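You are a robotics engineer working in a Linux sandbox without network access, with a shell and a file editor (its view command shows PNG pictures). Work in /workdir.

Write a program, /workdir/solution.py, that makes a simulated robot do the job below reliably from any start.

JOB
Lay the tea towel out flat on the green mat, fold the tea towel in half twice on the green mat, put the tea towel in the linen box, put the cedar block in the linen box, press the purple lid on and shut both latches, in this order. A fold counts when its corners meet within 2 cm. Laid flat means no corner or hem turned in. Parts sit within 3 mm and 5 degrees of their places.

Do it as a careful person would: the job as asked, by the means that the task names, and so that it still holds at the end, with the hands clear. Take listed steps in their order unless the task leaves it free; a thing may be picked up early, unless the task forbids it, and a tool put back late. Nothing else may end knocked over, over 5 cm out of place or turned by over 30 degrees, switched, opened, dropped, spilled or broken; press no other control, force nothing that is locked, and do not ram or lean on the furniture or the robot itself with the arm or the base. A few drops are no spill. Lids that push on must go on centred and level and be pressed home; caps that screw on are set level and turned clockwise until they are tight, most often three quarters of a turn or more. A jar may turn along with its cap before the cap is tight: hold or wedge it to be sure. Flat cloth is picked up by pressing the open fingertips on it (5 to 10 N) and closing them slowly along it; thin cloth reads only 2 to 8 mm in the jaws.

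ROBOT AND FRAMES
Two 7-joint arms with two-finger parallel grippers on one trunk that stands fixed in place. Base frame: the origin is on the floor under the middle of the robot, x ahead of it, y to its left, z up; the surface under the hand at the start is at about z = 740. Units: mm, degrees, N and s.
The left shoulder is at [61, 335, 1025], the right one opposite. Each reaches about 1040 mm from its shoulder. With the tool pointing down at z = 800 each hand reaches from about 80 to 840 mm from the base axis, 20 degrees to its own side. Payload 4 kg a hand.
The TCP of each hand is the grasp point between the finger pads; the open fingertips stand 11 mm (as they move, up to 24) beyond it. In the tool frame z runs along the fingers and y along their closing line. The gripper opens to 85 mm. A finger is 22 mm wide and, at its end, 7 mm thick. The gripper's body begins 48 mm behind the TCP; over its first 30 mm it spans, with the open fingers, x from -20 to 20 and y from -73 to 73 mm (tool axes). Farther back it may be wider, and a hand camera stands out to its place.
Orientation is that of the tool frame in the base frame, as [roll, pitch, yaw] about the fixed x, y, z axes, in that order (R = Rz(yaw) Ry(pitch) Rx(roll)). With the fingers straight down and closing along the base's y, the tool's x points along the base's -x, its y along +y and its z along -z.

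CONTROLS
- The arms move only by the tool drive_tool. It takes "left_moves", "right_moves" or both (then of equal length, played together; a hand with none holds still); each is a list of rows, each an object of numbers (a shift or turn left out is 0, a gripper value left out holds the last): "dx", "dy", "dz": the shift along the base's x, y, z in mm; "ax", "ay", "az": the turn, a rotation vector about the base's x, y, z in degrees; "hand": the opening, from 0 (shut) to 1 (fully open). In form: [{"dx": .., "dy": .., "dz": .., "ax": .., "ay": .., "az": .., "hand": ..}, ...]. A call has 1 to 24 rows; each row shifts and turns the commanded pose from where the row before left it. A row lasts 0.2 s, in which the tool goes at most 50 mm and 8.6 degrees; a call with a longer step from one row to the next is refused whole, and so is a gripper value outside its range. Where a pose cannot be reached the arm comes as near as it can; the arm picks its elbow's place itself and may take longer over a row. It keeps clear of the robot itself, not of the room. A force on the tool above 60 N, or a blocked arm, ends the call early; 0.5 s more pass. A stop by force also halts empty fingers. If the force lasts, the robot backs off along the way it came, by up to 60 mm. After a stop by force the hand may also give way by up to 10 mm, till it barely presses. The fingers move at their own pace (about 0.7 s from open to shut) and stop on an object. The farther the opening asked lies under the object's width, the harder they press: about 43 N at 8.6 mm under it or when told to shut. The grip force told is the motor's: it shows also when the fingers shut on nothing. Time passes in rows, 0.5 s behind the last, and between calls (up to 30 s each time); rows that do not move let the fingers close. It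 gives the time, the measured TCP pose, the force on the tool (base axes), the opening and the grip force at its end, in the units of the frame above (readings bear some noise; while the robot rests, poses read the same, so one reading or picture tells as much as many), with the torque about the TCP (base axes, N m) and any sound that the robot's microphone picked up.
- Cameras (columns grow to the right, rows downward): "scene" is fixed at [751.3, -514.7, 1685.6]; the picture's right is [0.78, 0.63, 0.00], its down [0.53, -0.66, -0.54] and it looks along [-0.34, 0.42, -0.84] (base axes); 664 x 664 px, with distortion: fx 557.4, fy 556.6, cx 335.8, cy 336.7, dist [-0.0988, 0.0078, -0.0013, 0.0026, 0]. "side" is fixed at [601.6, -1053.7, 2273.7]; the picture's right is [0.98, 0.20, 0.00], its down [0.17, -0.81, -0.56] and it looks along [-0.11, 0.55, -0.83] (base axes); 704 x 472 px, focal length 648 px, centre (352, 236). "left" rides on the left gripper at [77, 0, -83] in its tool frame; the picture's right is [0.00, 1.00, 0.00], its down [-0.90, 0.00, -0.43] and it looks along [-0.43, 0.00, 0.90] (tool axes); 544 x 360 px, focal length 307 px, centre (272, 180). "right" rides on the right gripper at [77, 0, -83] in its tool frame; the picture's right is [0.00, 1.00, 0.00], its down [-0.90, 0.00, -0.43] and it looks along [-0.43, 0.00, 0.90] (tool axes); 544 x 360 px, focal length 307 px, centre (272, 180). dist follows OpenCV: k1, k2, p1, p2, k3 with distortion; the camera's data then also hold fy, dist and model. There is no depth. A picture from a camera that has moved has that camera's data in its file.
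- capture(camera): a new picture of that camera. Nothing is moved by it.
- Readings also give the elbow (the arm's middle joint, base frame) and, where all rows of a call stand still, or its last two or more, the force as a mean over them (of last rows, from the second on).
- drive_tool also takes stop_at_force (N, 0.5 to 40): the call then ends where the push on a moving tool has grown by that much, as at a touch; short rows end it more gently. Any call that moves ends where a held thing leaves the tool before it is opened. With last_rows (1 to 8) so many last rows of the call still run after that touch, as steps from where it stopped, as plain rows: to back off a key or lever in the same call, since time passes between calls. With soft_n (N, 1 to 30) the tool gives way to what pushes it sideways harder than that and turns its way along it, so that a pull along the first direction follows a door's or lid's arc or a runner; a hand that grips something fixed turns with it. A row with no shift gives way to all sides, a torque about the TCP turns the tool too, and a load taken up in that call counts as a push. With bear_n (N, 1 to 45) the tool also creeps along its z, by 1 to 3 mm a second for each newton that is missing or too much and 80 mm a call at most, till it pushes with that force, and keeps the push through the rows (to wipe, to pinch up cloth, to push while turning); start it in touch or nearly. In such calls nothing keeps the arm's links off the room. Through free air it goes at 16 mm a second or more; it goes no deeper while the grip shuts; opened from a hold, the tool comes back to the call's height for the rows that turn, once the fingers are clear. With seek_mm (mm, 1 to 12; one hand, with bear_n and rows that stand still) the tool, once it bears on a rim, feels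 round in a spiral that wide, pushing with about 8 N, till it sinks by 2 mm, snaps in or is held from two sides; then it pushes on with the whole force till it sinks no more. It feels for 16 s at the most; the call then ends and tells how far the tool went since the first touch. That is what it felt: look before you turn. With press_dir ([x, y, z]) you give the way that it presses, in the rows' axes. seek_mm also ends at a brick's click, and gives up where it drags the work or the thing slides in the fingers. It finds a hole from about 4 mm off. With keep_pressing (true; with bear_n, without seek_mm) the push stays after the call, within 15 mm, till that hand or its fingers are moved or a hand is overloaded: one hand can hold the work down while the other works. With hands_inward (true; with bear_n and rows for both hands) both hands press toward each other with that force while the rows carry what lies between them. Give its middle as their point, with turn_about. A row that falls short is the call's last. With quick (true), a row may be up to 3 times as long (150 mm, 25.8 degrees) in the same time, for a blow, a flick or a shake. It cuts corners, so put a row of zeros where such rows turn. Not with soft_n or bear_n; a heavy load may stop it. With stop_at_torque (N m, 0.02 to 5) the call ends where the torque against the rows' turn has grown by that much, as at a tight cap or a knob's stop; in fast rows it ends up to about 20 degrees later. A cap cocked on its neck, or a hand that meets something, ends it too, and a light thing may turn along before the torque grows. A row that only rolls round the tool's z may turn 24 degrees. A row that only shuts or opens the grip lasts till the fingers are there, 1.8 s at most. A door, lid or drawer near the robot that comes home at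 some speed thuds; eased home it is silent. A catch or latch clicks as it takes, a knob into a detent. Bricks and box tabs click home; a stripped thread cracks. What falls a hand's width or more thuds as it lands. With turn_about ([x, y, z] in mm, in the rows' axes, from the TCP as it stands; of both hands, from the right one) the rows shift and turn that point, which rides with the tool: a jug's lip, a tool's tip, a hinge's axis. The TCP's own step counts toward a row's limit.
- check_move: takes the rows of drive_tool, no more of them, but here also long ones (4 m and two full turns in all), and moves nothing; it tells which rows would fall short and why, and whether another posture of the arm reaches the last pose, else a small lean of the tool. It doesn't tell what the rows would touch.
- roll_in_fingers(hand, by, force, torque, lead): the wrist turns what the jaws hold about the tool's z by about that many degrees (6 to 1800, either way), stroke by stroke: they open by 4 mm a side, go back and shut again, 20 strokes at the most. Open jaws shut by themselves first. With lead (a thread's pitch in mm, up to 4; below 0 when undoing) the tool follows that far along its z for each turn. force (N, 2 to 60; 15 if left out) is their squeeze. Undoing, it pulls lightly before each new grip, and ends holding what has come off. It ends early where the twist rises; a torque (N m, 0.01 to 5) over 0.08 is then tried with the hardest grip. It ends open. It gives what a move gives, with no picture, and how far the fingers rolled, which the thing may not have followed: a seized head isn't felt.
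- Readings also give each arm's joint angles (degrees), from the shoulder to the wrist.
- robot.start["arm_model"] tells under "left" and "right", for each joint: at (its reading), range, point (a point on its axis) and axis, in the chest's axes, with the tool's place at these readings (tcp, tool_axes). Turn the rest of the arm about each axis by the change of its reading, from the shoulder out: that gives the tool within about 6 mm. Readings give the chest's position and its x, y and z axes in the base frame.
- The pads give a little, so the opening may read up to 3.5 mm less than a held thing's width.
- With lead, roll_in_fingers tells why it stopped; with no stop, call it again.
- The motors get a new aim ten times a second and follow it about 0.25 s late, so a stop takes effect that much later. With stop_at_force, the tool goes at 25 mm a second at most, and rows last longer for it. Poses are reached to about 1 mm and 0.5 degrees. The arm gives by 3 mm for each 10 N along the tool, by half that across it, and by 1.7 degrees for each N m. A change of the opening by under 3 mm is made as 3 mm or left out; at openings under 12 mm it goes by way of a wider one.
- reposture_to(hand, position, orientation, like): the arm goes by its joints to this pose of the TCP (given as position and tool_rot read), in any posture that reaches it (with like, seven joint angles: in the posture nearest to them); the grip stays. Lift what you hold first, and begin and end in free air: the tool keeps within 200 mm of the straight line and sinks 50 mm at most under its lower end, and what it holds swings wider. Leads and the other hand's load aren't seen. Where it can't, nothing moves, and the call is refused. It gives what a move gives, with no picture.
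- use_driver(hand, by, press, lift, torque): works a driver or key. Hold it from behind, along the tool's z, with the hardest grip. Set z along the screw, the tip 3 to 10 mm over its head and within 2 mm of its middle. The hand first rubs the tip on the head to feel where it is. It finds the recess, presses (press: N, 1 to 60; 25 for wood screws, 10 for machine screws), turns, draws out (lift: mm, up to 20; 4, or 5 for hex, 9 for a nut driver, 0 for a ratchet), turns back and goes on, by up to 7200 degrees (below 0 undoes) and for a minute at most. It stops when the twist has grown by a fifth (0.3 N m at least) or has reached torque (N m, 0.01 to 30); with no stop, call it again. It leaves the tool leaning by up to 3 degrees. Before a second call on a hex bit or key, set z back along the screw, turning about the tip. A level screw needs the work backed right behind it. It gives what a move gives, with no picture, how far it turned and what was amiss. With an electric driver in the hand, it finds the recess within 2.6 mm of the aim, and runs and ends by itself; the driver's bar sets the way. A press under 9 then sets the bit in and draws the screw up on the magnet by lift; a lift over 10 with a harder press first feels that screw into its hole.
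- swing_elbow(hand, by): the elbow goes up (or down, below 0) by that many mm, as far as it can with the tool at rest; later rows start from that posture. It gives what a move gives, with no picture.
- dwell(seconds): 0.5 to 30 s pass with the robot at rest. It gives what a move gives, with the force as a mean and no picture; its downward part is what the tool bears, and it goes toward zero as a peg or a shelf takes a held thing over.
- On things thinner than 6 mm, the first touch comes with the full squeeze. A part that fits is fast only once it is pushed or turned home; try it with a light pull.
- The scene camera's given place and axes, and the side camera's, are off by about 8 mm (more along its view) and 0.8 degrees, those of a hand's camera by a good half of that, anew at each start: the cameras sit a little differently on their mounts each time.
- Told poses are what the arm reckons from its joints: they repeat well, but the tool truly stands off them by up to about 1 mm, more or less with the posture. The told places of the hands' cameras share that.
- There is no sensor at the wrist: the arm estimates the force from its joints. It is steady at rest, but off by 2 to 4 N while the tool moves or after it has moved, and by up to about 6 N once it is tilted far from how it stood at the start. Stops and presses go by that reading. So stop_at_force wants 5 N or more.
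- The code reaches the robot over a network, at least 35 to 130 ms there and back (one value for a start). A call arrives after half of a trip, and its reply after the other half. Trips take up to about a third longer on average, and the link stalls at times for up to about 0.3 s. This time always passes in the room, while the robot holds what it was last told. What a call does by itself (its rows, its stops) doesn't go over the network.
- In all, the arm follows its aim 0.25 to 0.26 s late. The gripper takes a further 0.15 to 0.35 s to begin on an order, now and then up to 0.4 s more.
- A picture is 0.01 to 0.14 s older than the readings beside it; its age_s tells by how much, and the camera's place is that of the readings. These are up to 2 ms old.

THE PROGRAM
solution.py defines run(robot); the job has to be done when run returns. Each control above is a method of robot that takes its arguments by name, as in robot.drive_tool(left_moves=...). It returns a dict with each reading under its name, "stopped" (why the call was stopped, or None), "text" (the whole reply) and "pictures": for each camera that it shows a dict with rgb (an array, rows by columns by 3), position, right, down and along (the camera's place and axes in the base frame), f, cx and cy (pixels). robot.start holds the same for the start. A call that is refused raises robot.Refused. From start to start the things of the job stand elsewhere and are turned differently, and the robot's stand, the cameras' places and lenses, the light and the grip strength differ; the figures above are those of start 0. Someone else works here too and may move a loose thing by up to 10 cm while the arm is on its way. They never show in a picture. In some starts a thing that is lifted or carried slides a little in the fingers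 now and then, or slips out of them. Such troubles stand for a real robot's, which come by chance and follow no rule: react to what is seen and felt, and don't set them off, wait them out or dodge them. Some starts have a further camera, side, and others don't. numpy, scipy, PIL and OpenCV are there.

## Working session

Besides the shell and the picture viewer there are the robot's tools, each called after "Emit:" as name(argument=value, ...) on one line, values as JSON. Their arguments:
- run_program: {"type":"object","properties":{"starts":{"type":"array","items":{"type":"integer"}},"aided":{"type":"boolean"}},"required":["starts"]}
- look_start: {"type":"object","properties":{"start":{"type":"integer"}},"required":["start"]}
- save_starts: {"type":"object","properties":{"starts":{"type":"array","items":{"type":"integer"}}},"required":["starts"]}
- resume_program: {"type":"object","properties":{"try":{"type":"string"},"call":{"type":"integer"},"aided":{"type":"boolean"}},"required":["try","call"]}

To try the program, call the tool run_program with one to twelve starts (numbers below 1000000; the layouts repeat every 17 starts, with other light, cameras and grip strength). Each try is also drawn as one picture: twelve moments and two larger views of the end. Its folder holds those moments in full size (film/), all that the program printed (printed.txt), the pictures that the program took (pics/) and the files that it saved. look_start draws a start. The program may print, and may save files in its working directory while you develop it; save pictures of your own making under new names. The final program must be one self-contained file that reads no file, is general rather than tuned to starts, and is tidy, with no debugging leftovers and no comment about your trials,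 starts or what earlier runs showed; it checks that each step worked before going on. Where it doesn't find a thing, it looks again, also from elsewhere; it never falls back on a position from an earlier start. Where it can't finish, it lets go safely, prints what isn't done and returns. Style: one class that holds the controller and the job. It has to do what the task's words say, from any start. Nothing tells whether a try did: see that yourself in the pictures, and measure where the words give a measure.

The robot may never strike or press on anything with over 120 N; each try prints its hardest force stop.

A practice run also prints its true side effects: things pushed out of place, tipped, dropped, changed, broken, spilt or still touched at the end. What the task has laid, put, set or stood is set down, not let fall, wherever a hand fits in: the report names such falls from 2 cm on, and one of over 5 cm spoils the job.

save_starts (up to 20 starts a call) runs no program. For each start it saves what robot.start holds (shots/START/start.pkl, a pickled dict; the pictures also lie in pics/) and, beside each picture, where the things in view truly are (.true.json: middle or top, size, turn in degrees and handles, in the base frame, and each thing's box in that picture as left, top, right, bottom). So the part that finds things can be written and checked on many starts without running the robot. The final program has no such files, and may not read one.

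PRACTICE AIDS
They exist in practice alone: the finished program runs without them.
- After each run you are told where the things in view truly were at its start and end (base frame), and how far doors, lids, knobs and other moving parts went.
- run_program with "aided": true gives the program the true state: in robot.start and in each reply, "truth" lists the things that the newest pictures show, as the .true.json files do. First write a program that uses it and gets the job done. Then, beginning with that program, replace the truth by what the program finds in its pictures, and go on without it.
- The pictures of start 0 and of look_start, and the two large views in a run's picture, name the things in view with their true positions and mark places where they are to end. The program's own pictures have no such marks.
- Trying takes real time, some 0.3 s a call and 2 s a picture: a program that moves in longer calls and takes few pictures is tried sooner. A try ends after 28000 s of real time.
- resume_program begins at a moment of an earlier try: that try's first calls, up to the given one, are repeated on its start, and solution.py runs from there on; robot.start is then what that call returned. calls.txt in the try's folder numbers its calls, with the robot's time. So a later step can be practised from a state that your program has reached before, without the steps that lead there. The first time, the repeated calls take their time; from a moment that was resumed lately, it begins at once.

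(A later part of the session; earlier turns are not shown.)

```bash
cd /workdir && cat src/30_mat.py src/40_towelsee.py src/52_spread.py
```

```text
    # ---------------------------------------------------------------- the mat, and the cameras' mounts

    def on_mat(self, x, y, z=0.0):
        """The place that lies at x, y from the mat's middle, along its sides, and z over it."""
        return np.r_[self.mat[:2] + turn2(self.mat[2]) @ [x, y], MAT_Z + z]

    def mat_coordinates(self, xy):
        return (np.asarray(xy)[..., :2] - self.mat[:2]) @ turn2(self.mat[2])

    def spot_mat(self, pictures):
        xy = self.grid((500, 0), (400, 600), 4)
        green = np.zeros(xy.shape[:2], bool)
        for picture in pictures:
            tone, seen = self.sample(picture, xy, MAT_Z)
            green |= self.shows('mat', tone) & seen
        for blob in self.blobs(green)[:1]:
            middle, angle, size = self.rectangle(xy[blob])
            if np.all(np.abs(size[::-1] - MAT_SIZE) < 60):
                return np.r_[middle, wrap(angle - 90, 180)]
        return None

    def find_mat(self):
        pictures = [self.develop(camera, picture) for camera, picture in self.robot.start['pictures'].items()]
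        self.mat = self.spot_mat(pictures)
        self.first_pictures = pictures
        for hand in SIDE:
            if self.now[hand + '_joint angles'][6] < 0:
                self.unwind(hand, self.aim(hand, [400, SIDE[hand] * 430, TABLE_Z + 270], SIDE[hand] * 180))
        for x in (420, 320, 540):
            if self.mat is None:
                self.travel({hand: self.view_pose(hand, [x, side * 220, MAT_Z], 440, 180) for hand, side in SIDE.items()})
                self.mat = self.spot_mat([self.shoot(hand) for hand in SIDE])
        if self.mat is None:
            raise Unfinished('the green mat was not found')

    def calibrate(self):
        """Looks at the mat's edges from several sides and fits its place and the errors of both camera mounts."""
        pictures = []
        for x, y, height, yaw, tilt in ((50, 210, 330, 30, 25), (0, 190, 300, 95, 0), (0, 240, 420, 180, 0),
                                        (0, 170, 260, 250, 25)):
            self.travel({hand: self.view_pose(hand, self.on_mat(x, side * y), height, side * yaw, tilt)
                         for hand, side in SIDE.items()}, opening=0)
            pictures += [self.shoot(hand) for hand in SIDE]
        for reach in (30, 8, 4):
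            self.fit_mat(pictures, reach)
        for hand in SIDE:
            ring = self.mat_edge(12)[0][None]
            samples = [self.sample(picture, ring, TABLE_Z) for picture in pictures if picture['camera'] == hand]
            self.white[hand] = self.white[hand] + np.median(np.vstack([tone[seen] for tone, seen in samples]), 0)

    def mat_edge(self, outside=0.0):
        """Points round the mat, their outward normals, and the same normals in the mat's axes."""
        points, normals = [], []
        for normal in np.array([[1, 0], [-1, 0], [0, 1], [0, -1]]):
            across = np.abs(normal[::-1])
            for place in np.arange(12 - across @ self.mat_size / 2, across @ self.mat_size / 2 - 12, 10):
                points.append(normal * (self.mat_size / 2 + outside) + across * place)
                normals.append(normal)
        turn = turn2(self.mat[2]).T
        return self.mat[:2] + np.array(points) @ turn, np.array(normals) @ turn, np.array(normals)

    def fit_mat(self, pictures, reach):
        points, normals, sides = self.mat_edge()
        edges = [(picture, *self.edge_pixels(picture, points, normals, MAT_Z, 1, (0.27, 0), reach))
                 for picture in pictures]
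        edges = [edge for edge in edges if len(edge[2])]
        if sum(len(kept) for _, _, kept in edges) < 100:
            raise Unfinished("the mat's edges do not show")

        def misses(guess):
            self.mat, self.mat_size = guess[:3], guess[3:5]
            self.mount_error = dict(zip(SIDE, guess[5:].reshape(2, 6)))
            off = [((self.mat_coordinates(self.on_plane(picture, pixels, MAT_Z)) - sides[kept] * self.mat_size / 2)
                    * sides[kept]).sum(1) for picture, pixels, kept in edges]
            return np.concatenate(off + [self.mat_size - MAT_SIZE, guess[5:] * np.tile(np.repeat([0.3, 3], 3), 2)])

        first = np.r_[self.mat, self.mat_size, *(self.mount_error.get(hand, np.zeros(6)) for hand in SIDE)]
        self.misfit = misses(least_squares(misses, first, loss='soft_l1', x_scale='jac').x)

    # ---------------------------------------------------------------- seeing the towel

    def over_mat(self, xy, margin=0.0):
        return np.all(np.abs(self.mat_coordinates(xy)) < self.mat_size / 2 - margin, axis=-1)

    def see_towel(self, picture, middle, half, z=MAT_Z + 2):
        """The towel in a picture, as a dict of its maps, outline, area, tips and bare corners; None if it isn't there."""
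        xy = self.grid(middle, half)
        tone, seen = self.sample(picture, xy, z)
        stripe = self.shows('stripe', tone) & seen
        pale = np.abs(tone[..., 1] + 0.015) < 0.135
        cloth = np.where(self.over_mat(xy, 4), pale, self.shows('linen', cv2.GaussianBlur(tone, (0, 0), 1.2)) | stripe) & seen
        cloth = cv2.morphologyEx(cloth.astype(np.uint8), cv2.MORPH_CLOSE, cv2.getStructuringElement(cv2.MORPH_ELLIPSE, (9, 9)))
        parts = [part for part in self.blobs(cloth) if part.sum() > 3000 and (part & stripe).sum() > 150]
        if not parts:
            return None
        cloth = ndimage.binary_fill_holes(parts[0])
        outline = max(cv2.findContours(cloth.astype(np.uint8), cv2.RETR_EXTERNAL, cv2.CHAIN_APPROX_NONE)[0], key=len)[:, 0, ::-1]
        seen[[0, -1]] = seen[:, [0, -1]] = False
        to_stripe = ndimage.distance_transform_edt(~ndimage.binary_opening(stripe & cloth, np.ones((2, 2))))
        towel = dict(xy=xy, tone=tone, cloth=cloth, area=float(cloth.sum()), middle=xy[cloth].mean(0), outline=xy[tuple(outline.T)],
                     to_stripe=to_stripe[tuple(outline.T)], hidden=ndimage.distance_transform_edt(seen)[tuple(outline.T)] < 4)
        towel['tips'] = self.tips(towel)
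        towel['corners'] = self.see_corners(picture, middle, half, z)
        return towel

    def tips(self, towel):
        """The sharp points of the outline, best first. Each has its place, the way into the cloth
        and a score that is high where it looks like a corner: white, at a hem's width from the stripes."""
        line = ndimage.gaussian_filter1d(towel['outline'], 1.5, axis=0, mode='wrap')
        run = np.r_[0, np.cumsum(np.linalg.norm(np.diff(line, axis=0, append=line[:1]), axis=1))]

        def along(distance):
            return np.column_stack([np.interp(run[:-1] + distance, run[:-1], line[:, k], period=run[-1]) for k in (0, 1)])

        ahead, behind = along(24) - line, along(-24) - line
        turning = np.sign(np.sum(line[:, 0] * np.roll(line[:, 1], -1) - line[:, 1] * np.roll(line[:, 0], -1)))
        angle = np.degrees(turning * (np.arctan2(*behind.T[::-1]) - np.arctan2(*ahead.T[::-1]))) % 360
        sharpest = (angle == ndimage.minimum_filter1d(angle, 31, mode='wrap')) & (angle < 135) & ~towel['hidden']
        found = []
        for k in np.flatnonzero(sharpest):
            score = np.interp(angle[k], (100, 140), (1, 0)) * np.interp(towel['to_stripe'][k], (5, 20, 33, 50), (0.3, 1, 1, 0.1))
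            found.append(dict(place=line[k], inward=unit(unit(ahead[k]) + unit(behind[k])), score=score))
        return sorted(found, key=lambda tip: -tip['score'])

    def see_corners(self, picture, middle, half, z):
        """The corners that lie flat and bare, best first. Each has its place, the ways of its long and its short
        edge, and a score. They are told by their pattern: a square of linen, and the stripes that end beside it."""
        xy = self.grid(middle, half)
        tone, seen = self.sample(picture, xy, z)
        warm, green = tone[..., 0], tone[..., 1]
        to_stripe = ndimage.distance_transform_edt(~ndimage.binary_opening(self.shows('stripe', tone) & seen, np.ones((2, 2))))
        maps = np.dstack([np.clip(warm, -0.04, 0.13), np.clip((-warm - np.abs(green)) / 0.45, 0, 1), seen])
        maps = cv2.GaussianBlur(maps.astype(np.float32), (0, 0), 1.3)

        def match(places, angle, turn):
            def mean(longs, shorts):
                offsets = np.array([toward(angle) * u + toward(angle + turn) * v for u in longs for v in shorts])
                at = (places[:, None] + offsets - xy[0, 0])[..., ::-1].astype(np.float32)
                return cv2.remap(maps, at, None, cv2.INTER_LINEAR).mean(1).T

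            hem, bars = (4, 10, 16, 22), (29, 41, 45, 49)
            strips = np.array([[mean([depth], hem), mean(hem, [depth])] for depth in (11, 3, -3, -11)])
            steps = (strips[:2, :, 0].min(0) - strips[2:, :, 0].max(0)) * (strips[2, :, 2] > 0.9)
            stripes = mean(bars, (5, 11, 17))[1] - mean(bars[:3], [-8])[1] - 2 * mean((8, 19), (5, 17))[1]
            return (8 * steps.min(0) + 2 * steps.mean(0)) * np.maximum(stripes, 0) / (1 + self.over_mat(places, -5))

        def best_fits(places, angles, turns):
            ways = list(itertools.product(angles, turns))
            scores = np.array([match(places, *way) for way in ways])
            return scores.max(0), [ways[k] for k in scores.argmax(0)]

        places, found = xy[::3, ::3][np.abs(to_stripe[::3, ::3] - 28) < 10], []
        if len(places):
            scores, ways = best_fits(places, range(0, 360, 10), (90, -90))
            while scores.max() > 0.12 and len(found) < 5:
                k = scores.argmax()
                near = self.grid(places[k], (3, 3), 0.5).reshape(-1, 2)
                fine, fine_ways = best_fits(near, ways[k][0] + np.arange(-8, 9, 2), ways[k][1:])
                angle, turn = fine_ways[fine.argmax()]
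                found.append(dict(place=near[fine.argmax()], long=toward(angle), short=toward(angle + turn), score=fine.max()))
                scores[np.linalg.norm(places - places[k], axis=1) < 25] = 0
        return sorted((corner for corner in found if corner['score'] > 0.2), key=lambda corner: -corner['score'])

    def middle_line(self, towel, near, angle, reach=120):
        """A point on the thin line that runs through `near` or close by, and the line's heading."""
        warm = np.clip(towel['tone'][..., 0], -0.4, 0.2)
        depth = ((cv2.GaussianBlur(warm, (0, 0), 4) - warm) * ndimage.binary_erosion(towel['cloth'], iterations=6)).astype(np.float32)

        def strength(shift, turn):
            points = near + np.array([[x, shift] for x in range(-reach, reach + 1, 3)]) @ turn2(angle + turn).T
            return ndimage.map_coordinates(depth, (points - towel['xy'][0, 0]).T, order=1).sum()

        shift, turn = max(itertools.product(np.arange(-15, 15.1, 0.5), np.arange(-8, 8.1, 0.5)), key=lambda fit: strength(*fit))
        return near + toward(angle + turn + 90) * shift, angle + turn

    @staticmethod
    def cloth_ends(towel, point, angle):
        """Where a line through the point leaves the cloth, backward and forward."""
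        points = point + np.arange(-300, 300, 0.5)[:, None] * toward(angle)
        inside = points[ndimage.map_coordinates(towel['cloth'].astype(float), (points - towel['xy'][0, 0]).T, order=1) > 0.5]
        return inside[[0, -1]] if len(inside) else np.array([point, point])

    def spot_towel(self, picture, near=None):
        """The middle of the blue stripes that lie between pale cloth, or None."""
        xy = self.grid(self.mat[:2] + [150, 0], (380, 520), 2) if near is None else self.grid(near[:2], (220, 220), 2)
        tone, seen = self.sample(picture, xy, TABLE_Z + 20)
        pale = (np.abs(tone[..., 0]) < 0.2) & (np.abs(tone[..., 1]) < 0.08) & (tone[..., 2] > -1) & seen
        between = ndimage.binary_closing(pale, np.ones((5, 5)), iterations=6)
        stripes = self.shows('stripe', tone) & between
        votes = cv2.GaussianBlur(stripes.astype(np.float32), (0, 0), 35)
        if votes.max() < 0.012:
            return None
        points = xy[stripes & (np.linalg.norm(xy - xy[np.unravel_index(votes.argmax(), votes.shape)], axis=-1) < 210)]
        return np.percentile(points, [5, 95], axis=0).mean(0)

    # ---------------------------------------------------------------- laying the towel out

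    def spread_towel(self, towel=None):
        """Works on the towel till it is seen to lie flat on the mat, and returns its frame."""
        pulls = 0
        for attempt in range(self.attempts):
            frame = towel and self.towel_frame(towel)
            if towel is None or towel['area'] < 12000:
                self.fetch_towel(attempt)
                pulls = 0
            elif frame and frame['flat']:
                self.say('STEP FLAT')
                return frame
            elif frame and (pulls or frame['bare'] and frame['share'] > 0.93 and pulls is not None):
                self.pull_edge(frame)
                pulls = (pulls or 2) - 1 or None
            elif frame and self.lay_again(frame):
                pulls = 4
            else:
                pulls = 0
                if not self.lay_by_edge(towel):
                    self.unfurl_from(towel['corners'], towel['tips'], attempt)
            towel = self.look_at_mat()
            if self.now['time_s'] > self.limit: break
        raise Unfinished('the tea towel is not laid flat')

    def look_at_mat(self):
        self.go({'left': self.view_pose('left', self.on_mat(-10, 0), 460, 180)}, opening=85)
        return self.see_towel(self.shoot('left'), self.mat[:2], (230, 290))

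    def fetch_towel(self, attempt):
        """Finds the heap and starts on it."""
        heap = self.find('tea towel', self.spot_towel, 400, 180)
        corners = self.see_corners(self.last_picture, heap, (190, 210), TABLE_Z + 2)
        if not corners:
            corners = self.see_corners(self.look_at('left', heap + [0, 90], 280, 150), heap, (190, 210), TABLE_Z + 2)
        corners.sort(key=lambda corner: -corner['score'] - corner['place'][1] / 500)
        self.say('heap', heap, [(np.round(c['place']).tolist(), round(float(c['score']), 2)) for c in corners])
        tips = [dict(place=heap + toward(way) * 55, inward=-toward(way)) for way in (180, 135)]
        self.unfurl_from(corners, tips, attempt)

    def unfurl_from(self, corners, tips, attempt):
        """Takes the towel by the first of the corners, or else of the tips, that a hand can reach, and unfurls it."""
        for end in corners + tips:
            first = 'left' if self.mat_coordinates(end['place'])[1] > -90 else 'right'
            for hand in (first, other(first)):
                along = self.mat[2] - SIDE[hand] * 90
                if 'long' in end:
                    plan = self.plan_corner(hand, end, along)
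                    if plan is None:
                        continue
                    self.send({other(hand): self.rest_pose(other(hand))})
                    self.hover({hand: plan[0]})
                    corner = self.corner_again(hand, end, 130)
                    plan = corner and self.plan_corner(hand, corner, along)
                    self.say('corner', end['place'], heading(end['long']), corner and corner['place'], plan and plan[0])
                    if not plan:
                        break
                    twist = np.sign(wrap(heading(corner['short']) - heading(corner['long'])))
                else:
                    plan, twist = self.plan_tip(hand, end, along + 35), 1
                    if plan is None:
                        continue
                    self.send({other(hand): self.rest_pose(other(hand))})
                self.hover({hand: plan[0]})
                inward = {hand: unit(plan[0][:2] - (corner if 'long' in end else end)['place'])}
                if not (self.pinch_firmly({hand: plan[0]}, inward) and self.unfurl(hand, plan[1], twist)):
                    self.put_down()
                return

    def unfurl(self, hand, yaw, twist):
        """With one corner in the hand, the other hand takes the opposite corner from the end of the towel's train.
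        Laid down by that diagonal, the towel shows the corner at the end of the long edge, and is laid flat by that
        edge. `twist` is 1 where the corner's short edge runs to the left of its long one, else -1."""
        side, helper = SIDE[hand], other(hand)
        along, trail = self.mat[2] - side * 90, side * twist
        yaws = {hand: yaw - 35 * twist}
        self.move({hand: self.above(hand, self.pose(hand), 140)}, step=25)
        train = [(60, -side * 60, 420), (20, -side * 150, 500), (20, -side * 115, 470), (20, side * 280, 190)]
        if not (self.holds_cloth(hand) and self.carry(yaws, (0, 0), train)):
            return False
        self.trace('train')

        towel = self.look_beside(helper, self.on_mat(30, -side * 20))
        if towel is None:
            return False
        cloth = towel['xy'][towel['cloth']]
        end = cloth[np.argmax(cloth @ toward(along))]
        near, far = (cloth[np.linalg.norm(cloth - end, axis=1) < reach].mean(0) for reach in (35, 70))
        inward = unit(far - end)
        plan = self.plan_tip(helper, dict(place=near - inward * 22, inward=inward), along + 180)
        if plan is None:
            return False
        self.hover({helper: plan[0]})
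        if not self.pinch_firmly({helper: plan[0]}, {helper: inward}):
            return False
        yaws[helper] = plan[1]
        if not self.carry(yaws, (0, min(self.span(), 380)), [(20, 70 * side, 230), (trail * -150, 20, 290)]):
            return False
        line = (0, self.draw_taut(440) - 6)
        self.peek('diagonal')
        if not self.carry(yaws, line, [(trail * x, 20, z) for x, z in ((-170, 270), (-145, 225), (-40, 145), (70, 65), (135, 25))]):
            return False
        self.release([helper], PINCH_WIDTH)

        expected = self.on_mat(trail * -10, 20 - side * (280 - line[1] / 2))
        towel = self.look_beside(helper, expected)
        ends = [] if towel is None else [corner for corner in towel['corners'] if corner['long'] @ toward(along) < -0.4] + towel['tips']
        ends = [end for end in ends if 300 < norm(end['place'] - self.pose(hand)[:2]) < 400 and norm(end['place'] - expected[:2]) < 130]
        self.say('ends', expected, [(np.round(e['place']).tolist(), 'long' in e) for e in ends])
        plan = self.plan_end(helper, ends[0], along + 180, trail) if ends else None
        if plan is None:
            return False
        self.hover({helper: plan[0]})
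        corner = 'long' in ends[0] and self.corner_again(helper, ends[0])
        plan = corner and self.plan_corner(helper, corner, along + 180) or plan
        inward = {helper: unit(plan[0][:2] - ends[0]['place'])}
        return self.pinch_firmly({helper: plan[0]}, inward) and self.lay_flat({hand: yaw, helper: plan[1]}, trail)

    def look_beside(self, hand, place):
        """Looks at the mat round a place while the other hand goes on holding the towel."""
        self.send({hand: self.view_pose(hand, np.r_[place[:2], MAT_Z], 320, SIDE[hand] * 180)}, opening={hand: 85})
        return self.see_towel(self.shoot(hand), place[:2], (170, 230))

    def plan_end(self, hand, end, goal, trail):
        """Plans the pinch of a corner or a tip at the end of a long edge, which is to run along the heading `goal`."""
        if 'long' in end:
            return self.plan_corner(hand, end, goal)
        return self.plan_tip(hand, end, goal + 45 * trail * SIDE[hand])

    def lay_by_edge(self, towel):
        """Takes the towel by both ends of a long edge and lays it anew; tells whether it found such an edge."""
        pairs = []
        for left, right in itertools.permutations(towel['corners'] + towel['tips'], 2):
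            line = right['place'] - left['place']
            clean = [(end, unit(line) * side) for end, side in ((left, 1), (right, -1)) if 'long' in end]
            if (clean and 310 < norm(line) < 415 and abs(wrap(heading(line) - self.mat[2] + 90)) < 60
                    and all(end['long'] @ way > 0.85 for end, way in clean)):
                inside = sum(end['short'] for end, _ in clean)
                score = len(clean) + min(left['score'], right['score'], 1) / 2 + norm(inside) + norm(line) / 200
                pairs.append((score, dict(left=left, right=right), np.sign(inside @ toward(heading(line) + 90))))
        for _, ends, trail in sorted(pairs, key=lambda pair: -pair[0]):
            plans = {hand: self.plan_end(hand, end, self.mat[2] - SIDE[hand] * 90, trail) for hand, end in ends.items()}
            if all(plans.values()):
                self.say('edge', [(np.round(e['place']).tolist(), 'long' in e) for e in ends.values()], trail)
                self.hover({hand: plan[0] for hand, plan in plans.items()})
                for hand, end in ends.items():
                    corner = 'long' in end and self.corner_again(hand, end)
                    plans[hand] = corner and self.plan_corner(hand, corner, self.mat[2] - SIDE[hand] * 90) or plans[hand]
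                inward = {hand: unit(plans[hand][0][:2] - end['place']) for hand, end in ends.items()}
                if not (self.pinch_firmly({hand: plan[0] for hand, plan in plans.items()}, inward)
                        and self.lay_flat({hand: plan[1] for hand, plan in plans.items()}, trail)):
                    self.put_down()
                return True
        return False

    def lay_again(self, frame):
        """Takes a towel that lies about open by the long edge that trailed, and lays it anew; tells whether it could."""
        trail = -self.trail
        ends = dict(zip(SIDE, (frame['corners'][k] for k in ((0, 3) if trail > 0 else (1, 2)))))
        plans = {hand: self.plan_corner(hand, end, self.mat[2] - SIDE[hand] * 90, True) for hand, end in ends.items()}
        if not all(plans.values()):
            return False
        self.say('edge', [(np.round(e['place']).tolist(), round(float(e['score']), 2)) for e in ends.values()], trail)
        self.hover({hand: plan[0] for hand, plan in plans.items()})
        if not (self.pinch_firmly({hand: plan[0] for hand, plan in plans.items()},
                                  {hand: unit(end['short'] + end['long']) for hand, end in ends.items()})
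                and self.lay_flat({hand: plan[1] for hand, plan in plans.items()}, trail, True)):
            self.put_down()
        return True

    def lay_flat(self, yaws, trail, across=False):
        """Lifts the towel by the long edge that the hands hold and drags it down across the mat, so that it trails
        toward the far side (trail 1) or the near one (-1). A step back at the end lays the held hem outward; then
        the fingertips open on it and draw the slack out."""
        self.trail = trail
        drop, slide = (217, 65) if across else (263, 45)
        self.move({hand: self.above(hand, self.pose(hand), 70) for hand in SIDE}, step=25)
        if not self.carry(yaws, (0, min(self.span() - 8, 355 if across else 290)), [(trail * x, 0, drop + 55) for x in (60, 150)]):
            return False
        line = (0, self.draw_taut(380 if across else 350) - 3)
        course = [(trail * x, 0, z) for x, z in ((195, drop + 37), (172, drop + 3), (171 - drop, 44))]
        if not (self.carry(yaws, line, course) and self.carry(yaws, line, [(trail * (206 - drop), 0, 6)], step=10)):
            return False
        self.press(SIDE, 5, 4)
        ahead = toward(self.mat[2]) * -trail
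        steps = [(4, width) for width in (14, 20, 26, 33, 40, 46)] + [(slide / 6, 46)] * 6 + [(0, 46)]
        self.drive({hand: [{'dx': float(ahead[0] * on), 'dy': float(ahead[1] * on + side * on / 30), 'hand': width / 85}
                           for on, width in steps] for hand, side in SIDE.items()}, bear_n=5, press_dir=[0, 0, -1])
        self.trace('slid')
        self.lift(SIDE, 70, step=25)
        return True

    def towel_frame(self, towel):
        """For a towel that lies about open on the mat: its corners (near left, far left, far right, near right),
        with a score of 0 for those that don't lie bare, and how far the outline is drawn in between them."""
        outline = towel['outline'][~towel['hidden']]
        _, angle, size = self.rectangle(outline)
        axes = turn2(wrap(angle - 90, 180)).T
        if towel['area'] < 0.7 * np.prod(TOWEL_SIZE) or np.abs(size - TOWEL_SIZE).max() > 70:
            return None
        corners = []
        for signs in np.array([[-1, 1], [1, 1], [1, -1], [-1, -1]]):
            short, long = -signs[:, None] * axes
            tip = outline[np.argmin(outline @ (long + short))]
            near = outline[np.linalg.norm(outline - tip, axis=1) < 26]
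            corner = dict(place=(near @ short).min() * short + (near @ long).min() * long, long=long, short=short, score=0)
            corners.append(next((bare for bare in towel['corners'] if norm(bare['place'] - tip) < 9 and bare['long'] @ long > 0.7), corner))
        places = np.array([corner['place'] for corner in corners])
        dent = max(cv2.pointPolygonTest(places.astype(np.float32), tuple(map(float, point)), True) for point in outline[::4])
        bare, share = all(corner['score'] for corner in corners), towel['area'] / np.prod(TOWEL_SIZE)
        flat = bare and dent < 7 and share > 0.97 and self.over_mat(places, 2).all()
        self.say('frame', np.round(places).tolist(), 'dent', dent, 'bare', np.array([c['score'] for c in corners]) * 10, 'share', share * 100)
        return dict(corners=corners, places=places, towel=towel, share=share, bare=bare, flat=flat)

    def pull_edge(self, frame):
        """Draws wrinkles out: the shut fingertips press on the long edge that lags more behind its place,
        each where its half of that edge lags most, and slide it there."""
        places, out = self.mat_coordinates(frame['places']), TOWEL_SIZE[1] / 2 + 10
        ends = dict(left=places[:2, 1].min(), right=places[2:, 1].max())
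        plans = []
        for way in (1, -1):
            spots = {}
            for hand, side in SIDE.items():
                edge = [(self.mat_coordinates(self.cloth_ends(frame['towel'], self.on_mat(0, ends[hand] - side * inset)[:2], self.mat[2])[int(way > 0)]), bonus)
                        for inset, bonus in ((15, 0), (45, 2), (80, 4), (110, 1))]
                spots[hand] = min(edge, key=lambda spot: way * spot[0][0] - spot[1])[0]
            plans.append((sum(out - way * x for x, _ in spots.values()), way, spots))
        _, way, spots = max(plans, key=lambda plan: plan[0])
        middle = places[:, 1].mean()
        spare = np.clip(TOWEL_SIZE[0] - np.ptp(places[[1, 2] if way > 0 else [0, 3], 1]), 0, 30)
        poses = {hand: self.holding(hand, self.on_mat(x - way * 9, y, 9), SIDE[hand] * 270) for hand, (x, y) in spots.items()}
        shifts = {hand: turn2(self.mat[2]) @ [way * max(4, out - way * x), np.clip(middle, -10, 10) - middle + SIDE[hand] * spare / 2]
                  for hand, (x, y) in spots.items()}
        self.say('PULL', way, *spots.values(), *shifts.values())
        self.slide(poses, shifts)

    def slide(self, poses, shifts):
        """Presses the shut fingertips on the cloth, and moves them on by the shifts."""
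        self.send({hand: self.above(hand, pose, 60) for hand, pose in poses.items()}, opening=0)
        self.move(poses, step=25)
        self.press(poses, 5)
        self.trace('pressed')
        count = math.ceil(max(map(norm, shifts.values())) / 8)
        self.drive({hand: [{'dx': float(dx) / count, 'dy': float(dy) / count}] * count + [{}] for hand, (dx, dy) in shifts.items()},
                   bear_n=5, press_dir=[0, 0, -1])
        self.trace('pulled')
        self.lift(poses, 60, step=30)
```

```bash
cd /workdir && cat dev/devjob.py dev/st.py dev/e45.py dev/e48.py dev/e47.py dev/lib11.py mk.sh dev/t_f.py dev/mkst.py
```

```text
import time, pickle
class Dev(Job):
    def __init__(s, robot):
        s.logf = open('log.txt', 'w', buffering=1); s.t0 = time.time(); s.n = 0; s.truth = {}
        for t in robot.start.get('truth') or []: s.truth[t['name'] + ('_top' if 'top' in t else '')] = t
        if 'arm_model' not in robot.start:
            robot.start['arm_model'] = {h: {'point': [0, [61, 335 * k, 0]]} for h, k in SIDE.items()}
        super().__init__(robot)
    def restore(s, st):
        s.white = {k: np.array(v) for k, v in st['white'].items()}; s.mount_error = {k: np.array(v) for k, v in st['mount_error'].items()}
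        s.mat = np.array(st['mat']); s.mat_size = np.array(st['mat_size'])
    def resume(s):
        st = STS[min(STS, key=lambda t: abs(t - s.now['time_s']))]; s.restore(st); s.say('resumed', st['name']); return st['name']
    def say(s, *a):
        f = lambda x: np.round(x, 1).tolist() if isinstance(x, (np.ndarray, float)) else x
        print(f"[{s.now['time_s']:.0f}s {time.time()-s.t0:.0f}r]", *map(f, a), file=s.logf)
    def trace(s, tag, hands=('left', 'right')):
        L = s.now
        s.say(tag, *[f"{h[0].upper()} {np.round(s.pose(h)).astype(int).tolist()} z={L[h+'_position'][2]} F={L[h+'_ft_force']} w={L[h+'_gripper_width']} g={L[h+'_gripper_force']:.0f} j={[int(v) for v in L[h+'_joint angles']]}".replace(', ', ',') for h in hands], (L['stopped'] or '')[8:40])
    def drive(s, rows, **o):
        ok = super().drive(rows, **o)
        t = s.now['text'].split('time_s')[0].strip()
        if (t or not ok) and 'as much as was asked' not in (s.now['stopped'] or ''): s.say('NOTE', (t or s.now['stopped'])[:260].replace('\n', ' | '))
        for k in s.now:
            if 'sound' in k or 'heard' in k or 'micro' in k: s.say('SOUND', k, s.now[k])
        return ok
    def move(s, ways, *a, **o):
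        ok = super().move(ways, *a, **o)
        if not ok and not s.now['stopped']:
            for h, w in ways.items():
                e = s.pose(h) - np.atleast_2d(w)[-1]
                if norm(e[:3]) > 10 or norm(e[3:]) > 5: s.say('SHORT', h, np.atleast_2d(w)[-1], 'err', e, [int(v) for v in s.now[h + '_joint angles']])
        return ok
    def shoot(s, cam, tag=''):
        rep = s.robot.capture(camera=cam); p = rep['pictures'][cam]
        for t in rep.get('truth') or []: s.truth[t['name'] + ('_top' if 'top' in t else '')] = t
        s.n += 1
        tag = tag or sys._getframe(1).f_code.co_name
        t = [t for t in rep.get('truth') or [] if t['name'] == 'tea towel']
        s.say('cap', s.n, cam, tag, *([str(np.array(t[0]['own_corners'], int).tolist()).replace(' ', ''), t[0]['lies_open'], t[0]['top_z']] if t and tag != 'calibrate' else []))
        q = s.develop(cam, p)
        if cam in SIDE: s.last_picture = q
        pickle.dump(dict(p, truth=rep.get('truth'), tag=tag, cam=cam, last={k: v for k, v in s.now.items() if k not in ('pictures', 'text', 'truth')},
                         white=s.white, mount_error=s.mount_error, mat=s.mat, mat_size=s.mat_size, box=getattr(s, 'box', None)), open(f'c{s.n:03d}.pkl', 'wb'))
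        return q
    def tl(s, cam='scene', tag='x'):
        s.shoot(cam, tag); T = s.truth
        if T: s.say(tag, 'lid', T['linen box lid']['centre'], T['linen box lid']['yaw'], T['linen box lid']['tilt'], 'box', T['linen box']['centre'], T['linen box']['yaw'], 'latches', T['linen box right latch']['now'], T['linen box left latch']['now'])
    def peek(s, tag): s.shoot('scene', tag)
import sys
STS={291.1: {'white': {'scene': [-0.04100000113248825, 0.03200000151991844, 4.919000148773193], 'right': [-0.03400000184774399, 0.03200000151991844, 5.178999900817871], 'left': [0.032999999821186066, 0.01600000075995922, 5.241000175476074], 'side': [0.004999999888241291, 0.03099999949336052, 4.701000213623047]}, 'mount_error': {'left': [3.456, -3.425, -5.627, -0.275, 0.4, -0.306], 'right': [0.043, -0.096, -1.762, 0.054, 0.491, 0.213]}, 'mat': [440.713, 29.982, 0.188], 'mat_size': [317.958, 449.602], 'name': '043_start35:23'}}
def spread_of(s):
    c = np.array(s.truth['tea towel']['own_corners']); d = np.linalg.norm(c[:, None] - c, axis=2)
    return np.r_[d[0, 1], d[3, 2], d[0, 3], d[1, 2], d.max()]
def run(robot):
    s = Dev(robot); s.attempts = 24; s.limit = 480; s.variant = int(robot.start['left_position'][0] * 10)
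    try:
        s.find_mat(); s.calibrate(); f = s.spread_towel()
        ok = s.fold_ends(f); s.say('STEP F1', ok)
        if not ok: s.put_down()
        t = s.look_at_mat(); s.say('RES1', spread_of(s), *s.rectangle(t['outline']), t['area'])
        if not ok: return
        ok = s.fold_sides(t); s.say('STEP F2', ok)
        if not ok: s.put_down()
        box = s.find_box()
        t = s.look_at_mat(); s.say('RES2', spread_of(s), *s.rectangle(t['outline']), t['area'])
        if not ok: return
        ok = s.pack_towel(t, box); s.say('STEP IN', ok, s.variant % 2)
        if not ok: s.put_down()
        s.look_at('right', box, 330, -90); s.say('RES3', spread_of(s))
        if ok and s.now['time_s'] < 470:
            s.pack_block(); s.look_at('right', box, 330, -90); s.say('RES4', spread_of(s))
            s.shut_latches(s.put_lid_on()); s.go({}); s.tl()
    except Exception:
        import traceback; s.say(traceback.format_exc()[-600:])
def C(s): return np.array(s.truth['tea towel']['own_corners'])[:, :2]
def spread_of(s):
    c = C(s); d = np.linalg.norm(c[:, None] - c, axis=2)
    return np.r_[d[0, 1], d[3, 2], d[0, 3], d[1, 2], d.max()]
def run(robot):
    s = Dev(robot); s.resume()
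    try:
        t = s.see_towel(s.shoot('left'), s.mat[:2], (230, 290))
        ok = s.fold_sides(t); s.say('STEP F2', ok)
        t = s.look_at_mat(); s.say('RES2', spread_of(s), *s.rectangle(t['outline']), t['area'])
        box = np.r_[s.on_mat(35, -348)[:2], 0]
        ok = s.pack_towel(t, box); s.say('STEP IN', ok)
        s.look_at('right', box, 330, -90); s.say('RES3', spread_of(s))
    except Exception:
        import traceback; s.say(traceback.format_exc()[-600:])
def C(s): return np.array(s.truth['tea towel']['own_corners'])[:, :2]
def spread_of(s):
    c = C(s); d = np.linalg.norm(c[:, None] - c, axis=2)
    return np.r_[d[0, 1], d[3, 2], d[0, 3], d[1, 2], d.max()]
def sweep_way(s, h, edge, inward, yaw, width=46, step=2.0, gap=5):
    way = []
    for w in [*np.arange(width, 12, -6), 0]:
        tilt = math.degrees(math.asin(step / (max(w, 14) + 7)))
        way.append((s.at_tip(h, np.r_[edge + inward * (width - gap - max(w, 6) / 2), MAT_Z + 3 + step / 2], yaw, inward * tilt, w), w))
    return way
def sweep(s, ways, force=7):
    s.move({h: shifted(w[0][0], dz=6) for h, w in ways.items()}, opening={h: w[0][1] for h, w in ways.items()}, step=25)
    s.press(ways, force, 5); s.trace('down')
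    s.drive({h: [dict(s.row(a, b), hand=float(w / 85)) for (a, _), (b, w) in zip(way, way[1:])] + [{}] * 2 for h, way in ways.items()})
    s.drive({h: [{'hand': 0}] for h in ways}); s.trace('swept')
def run(robot):
    s = Dev(robot); s.resume()
    try:
        s.shoot('scene'); c = C(s); y = c[:, 1].mean(); x = c[2:, 0].mean(); s.say('C', c)
        inward = toward(180)
        ways = {'left': sweep_way(s, 'left', np.array([x, y - 12]), inward, 90), 'right': sweep_way(s, 'right', np.array([x, y - 197 + 35]), inward, 90)}
        s.hover({h: w[0][0] for h, w in ways.items()})
        sweep(s, ways); s.shoot('left', 'swept'); s.shoot('right', 'swept')
        yaws = dict(left=90, right=-270); line = (0, s.span()); x0, y0 = s.mat_coordinates((s.pose('left') + s.pose('right')) / 2)
        xf = s.mat_coordinates(c.mean(0))[0]
        s.carry(yaws, line, [(xf + a, y0, z) for a, z in ((95, 25), (60, 65), (0, 80))], step=15); s.peek('mid'); s.trace('mid')
        s.carry(yaws, line, [(xf + a, y0, z) for a, z in ((-55, 60), (-85, 28), (-95, 12))], step=12); s.peek('end'); s.trace('end'); s.shoot('left', 'end'); s.shoot('right', 'end')
        s.grip(SIDE, 60); s.shoot('left', 'open'); s.shoot('right', 'open')
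        s.lift(SIDE, 80, step=20); s.shoot('left', 'up'); s.shoot('right', 'up')
        s.look_at_mat(); s.say('RES2', spread_of(s))
    except Exception:
        import traceback; s.say(traceback.format_exc()[-600:])
def C(s): return np.array(s.truth['tea towel']['own_corners'])[:, :2]
def spread_of(s):
    c = C(s); d = np.linalg.norm(c[:, None] - c, axis=2)
    return np.r_[d[0, 1], d[3, 2], d[0, 3], d[1, 2], d.max()]
#!/bin/sh
cd /workdir; cat src/[0-8]*.py dev/devjob.py dev/st.py dev/$1.py > solution.py; python3 -m py_compile solution.py; date
import sys,re; sys.path.insert(0,'/workdir/dev')
from off import *
# t_f.py RUN starts tags size : captures after STEP FLAT; hand pictures raw, look_at from above (cropped round the towel)
run=sys.argv[1]; starts=[int(v) for v in sys.argv[2].split(',')]; tags=sys.argv[3].split(','); size=int(sys.argv[4]); n=int(sys.argv[5]); ims=[]
after=sys.argv[6] if len(sys.argv)>6 else 'STEP FLAT'
for s in starts:
    r=glob.glob(f'runs/{run}_start{s}')[0]; j=job(s); txt=open(r+'/log.txt').read()
    if after not in txt: continue
    row=[]
    for m in re.finditer(r'cap (\d+) (\w+) (\w+)',txt[txt.index(after):]):
        i=int(m.group(1))
        if m.group(3) not in tags: continue
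        c=pickle.load(open(f'{r}/c{i:03d}.pkl','rb')); p=dev(j,c); T=tr(c,'tea towel'); H=size*3//4
        if c['tag'].startswith('look_at') and T:
            mid=np.array(T['centre'][:2]); half=max(110,np.abs(np.array(T['own_corners'])[:,:2]-mid).max(0)@[0,.75]+15,np.abs(np.array(T['own_corners'])[:,0]-mid[0]).max()+15)
            xy=j.grid(mid,(half,half*4/3),half*2/H); im=draw(j,p,None,747,None,xy).copy()
            for k,q in enumerate(T['own_corners']):
                u=((np.array(q[:2])-xy[0,0])/(half*2/H))[::-1].astype(int); cv2.circle(im,tuple(map(int,u)),2,(255,0,0),-1); cv2.putText(im,str(k),(int(u[0])+3,int(u[1])),0,.35,(255,255,0),1)
        elif c['cam'] in ('scene','side'):
            u,v=project(c,[np.add(T['centre'],[0,0,20]) if T else [j.mat[0],j.mat[1],830]])[0].astype(int); a=np.pad(c['rgb'],((200,200),(200,200),(0,0))); im=a[v+200-81:v+200+81,u+200-108:u+200+108]
        else: im=c['rgb'][:,32:512]
        im=cv2.resize(im,(size,H),interpolation=cv2.INTER_AREA if im.shape[1]>size else cv2.INTER_CUBIC)
        im=np.clip(im*(190/np.percentile(im,92)),0,255).astype(np.uint8); cv2.putText(im,f"{s}:{i} {c['tag']}",(3,14),0,.45,(255,255,0),1); row.append(im)
    if row: ims+=row+[row[0]*0]*(-len(row)%n)
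save('v/a.png',sheet(ims,n))
import sys; sys.path.insert(0,'/workdir/dev')
from off import *
# usage: mkst.py 040_start30:17 ...  -> dev/st.py (calibration by time) and the call numbers
out={}
for a in sys.argv[1:]:
    r,n=a.split(':'); c=pickle.load(open(f'runs/{r}/c{int(n):03d}.pkl','rb'))
    calls=[l for l in open(f'runs/{r}/calls.txt') if 'capture' in l]
    f=lambda v:np.round(v,3).tolist()
    out[float(c['last']['time_s'])]=dict(white={k:f(v) for k,v in c['white'].items()},mount_error={k:f(v) for k,v in c['mount_error'].items()},mat=f(c['mat']),mat_size=f(c['mat_size']),name=a)
    print(a,c['last']['time_s'],calls[int(n)-1][:60].strip())
open('dev/st.py','w').write('STS='+repr(out)+'\n')
```

```bash
cd /workdir && cut -c1-330 runs/046_start35/log.txt; echo; cut -c1-330 runs/045_start35/log.txt
```

```text
[291s 0r] resumed 043_start35:23
[291s 1r] cap 1 left run [[299,110,746],[304,110,744],[581,111,744],[572,113,745]] 0.5 754.0
[296s 9r] cap 2 left look_close [[299,110,746],[304,110,744],[581,111,744],[572,113,745]] 0.5 754.0
[296s 9r] side left [582.0, 102.3] [581.0, 102.3]
[296s 10r] cap 3 right look_close [[299,110,746],[304,110,744],[581,111,744],[572,113,745]] 0.5 754.0
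[296s 11r] side right [583.4, -50.0] [580.9, -50.0]
[300s 18r] down L [563,103,765,91,-2,0] z=765.4 F=[-2.2,0.7,7.8] w=48.8 g=3 j=[18,52,-9,80,8,50,59] R [562,-50,768,-269,-2,0] z=768.4 F=[-1.2,1.2,2.1] w=48.4 g=0 j=[37,54,16,75,-18,54,-105] 
[304s 32r] swept L [546,101,769,90,-5,0] z=768.6 F=[2.3,-0.2,8.6] w=4.8 g=43 j=[17,51,-10,80,7,52,59] R [543,-51,771,-269,-5,0] z=770.6 F=[0.7,1.2,0.5] w=2.4 g=43 j=[36,53,16,76,-18,57,-104] 
[311s 66r] cap 4 scene sprung [[303,112,746],[304,110,744],[321,93,764],[321,96,763]] 0.3 819.0
[315s 80r] pat L [311,101,772,91,0,0] z=772.4 F=[0.0,-0.6,-1.1] w=0.0 g=34 j=[36,33,-7,125,11,21,35] R [315,-53,772,-269,0,0] z=772.1 F=[-1.2,0.4,2.1] w=0.0 g=34 j=[58,36,16,120,-21,26,-116] 
[317s 83r] STEP F2 True
[321s 88r] cap 5 left look_at_mat [[303,112,746],[304,110,744],[313,91,755],[302,93,755]] 0.3 779.0
[321s 88r] RES2 [2.2, 11.2, 19.0, 21.0, 23.3] [374.5, 7.8] -89.5 [211.4, 149.2] 30139.0
[326s 93r] cap 6 left look_close [[303,112,746],[304,110,744],[313,91,755],[302,93,755]] 0.3 779.0
[326s 94r] side left [301.1, 98.9] [301.6, 100.9]
[326s 95r] cap 7 right look_close [[303,112,746],[304,110,744],[313,91,755],[302,93,755]] 0.3 779.0
[326s 95r] side right [302.5, -61.5] [302.5, -61.5]
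[330s 107r] down L [323,101,766,90,3,0] z=766.1 F=[-1.1,-0.2,7.2] w=50.4 g=2 j=[39,34,-4,127,17,16,30] R [323,-62,769,-269,3,0] z=769.2 F=[-0.8,0.3,1.5] w=50.0 g=0 j=[60,36,18,122,-22,22,-114] 
[333s 122r] swept L [340,101,770,90,8,0] z=770.2 F=[-4.8,-1.1,7.1] w=4.8 g=6 j=[44,33,1,128,19,13,27] R [342,-61,773,-270,8,0] z=772.7 F=[-2.9,2.8,0.3] w=4.8 g=13 j=[63,35,20,123,-21,17,-116] 
[333s 123r] cap 8 left swept [[339,104,745],[312,106,748],[340,95,777],[337,98,778]] 0.2 781.0
[333s 124r] cap 9 right swept [[339,104,745],[312,106,748],[340,95,777],[337,98,778]] 0.2 781.0
[341s 166r] cap 10 scene over [[527,-95,803],[509,-72,763],[395,-50,962],[396,-51,963]] 0.1 965.0
[348s 189r] SHORT left [384.1, -289.9, 781.1, 180.2, 0.0, -0.0] err [5.0, 267.6, 106.9, -1.9, -5.5, 12.6] [36, 43, -23, 77, 19, 76, -61]
[348s 189r] SHORT right [545.6, -289.9, 781.1, -179.8, 0.0, 0.0] err [2.6, 258.6, 107.4, -0.1, -0.3, -0.1] [8, 53, -50, 70, 39, 74, -57]
[350s 200r] in L [384,-291,782,180,0,0] z=781.6 F=[0.9,0.4,-1.3] w=2.0 g=43 j=[57,71,-21,32,20,77,-68] R [545,-290,782,-180,0,0] z=781.5 F=[-0.5,1.2,3.0] w=4.4 g=13 j=[-23,53,-47,96,48,53,-44] 
[350s 202r] cap 11 scene in [[519,-190,745],[508,-126,744],[389,-290,788],[390,-290,790]] 0.3 791.0
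[350s 202r] cap 12 right in [[519,-190,745],[508,-126,744],[389,-290,788],[390,-290,789]] 0.3 791.0
[352s 220r] cap 13 scene sprung [[519,-190,745],[508,-126,744],[390,-317,747],[391,-321,747]] 0.3 775.0
[357s 229r] pat L [385,-261,774,180,0,0] z=773.8 F=[0.9,-1.0,-1.0] w=0.0 g=31 j=[54,67,-20,45,19,69,-69] R [544,-260,774,-180,0,0] z=774.2 F=[-1.6,0.4,3.1] w=0.0 g=33 j=[-18,54,-46,96,48,51,-47] 
[358s 232r] STEP IN True
[364s 242r] cap 14 right look_at [[519,-190,745],[508,-126,744],[390,-317,747],[391,-321,747]] 0.3 775.0
[364s 242r] RES3 [64.9, 4.1, 183.2, 224.5, 227.4]

[291s 0r] resumed 043_start35:23
[291s 1r] cap 1 scene run [[299,110,746],[304,110,744],[581,111,744],[572,113,745]] 0.5 754.0
[291s 1r] C [[299.0, 110.0], [304.0, 110.0], [581.0, 111.0], [572.0, 113.0]]
[299s 14r] down L [560,99,766,90,-2,0] z=765.6 F=[0.2,-0.1,8.7] w=47.6 g=2 j=[18,52,-9,80,8,49,59] R [559,-52,766,-270,-2,0] z=766.2 F=[-1.3,2.0,2.8] w=44.4 g=0 j=[37,53,16,76,-18,53,-105] 
[302s 30r] swept L [543,98,769,90,-5,0] z=768.6 F=[2.6,0.1,6.3] w=11.2 g=42 j=[18,51,-10,80,7,52,59] R [541,-52,769,-270,-5,0] z=768.7 F=[0.6,1.0,3.4] w=6.8 g=11 j=[36,53,16,76,-18,56,-105] 
[302s 31r] cap 2 left swept [[301,109,746],[304,110,744],[546,110,744],[548,110,762]] 0.5 765.0
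[302s 32r] cap 3 right swept [[301,109,746],[304,110,744],[546,110,744],[548,110,762]] 0.5 765.0
[304s 47r] cap 4 scene mid [[301,109,746],[304,110,744],[444,110,812],[441,111,836]] 0.3 841.0
[304s 47r] mid L [436,99,842,90,-1,0] z=842.2 F=[1.6,-0.1,-1.0] w=11.2 g=42 j=[23,33,-11,103,8,44,50] R [438,-52,847,-270,0,0] z=846.9 F=[0.8,0.6,-1.1] w=6.4 g=10 j=[49,35,19,98,-15,48,-112] 
[307s 62r] cap 5 scene end [[300,109,746],[304,110,744],[351,110,752],[349,110,773]] 0.3 773.0
[307s 62r] end L [344,98,779,90,0,0] z=778.7 F=[0.5,-1.2,0.8] w=11.2 g=42 j=[32,34,-8,121,11,25,39] R [345,-52,779,-270,0,0] z=778.9 F=[-0.1,0.8,2.3] w=6.8 g=11 j=[55,36,16,115,-19,30,-115] 
[307s 63r] cap 6 left end [[300,109,746],[304,110,744],[351,110,752],[349,110,773]] 0.3 773.0
[307s 64r] cap 7 right end [[300,109,746],[304,110,744],[351,110,752],[349,110,773]] 0.3 773.0
[309s 75r] cap 8 left open [[300,109,746],[304,110,744],[320,109,766],[316,110,767]] 0.3 767.0
[309s 76r] cap 9 right open [[300,109,746],[304,110,744],[320,109,766],[316,110,767]] 0.3 767.0
[310s 81r] cap 10 left up [[300,109,746],[304,110,744],[313,109,761],[302,111,752]] 0.3 763.0
[310s 82r] cap 11 right up [[300,109,746],[304,110,744],[313,109,761],[302,111,752]] 0.3 763.0
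[315s 87r] cap 12 left look_at_mat [[300,109,746],[304,110,744],[313,109,761],[302,111,752]] 0.3 763.0
[315s 87r] RES2 [4.1, 11.2, 2.8, 9.1, 13.0]
```

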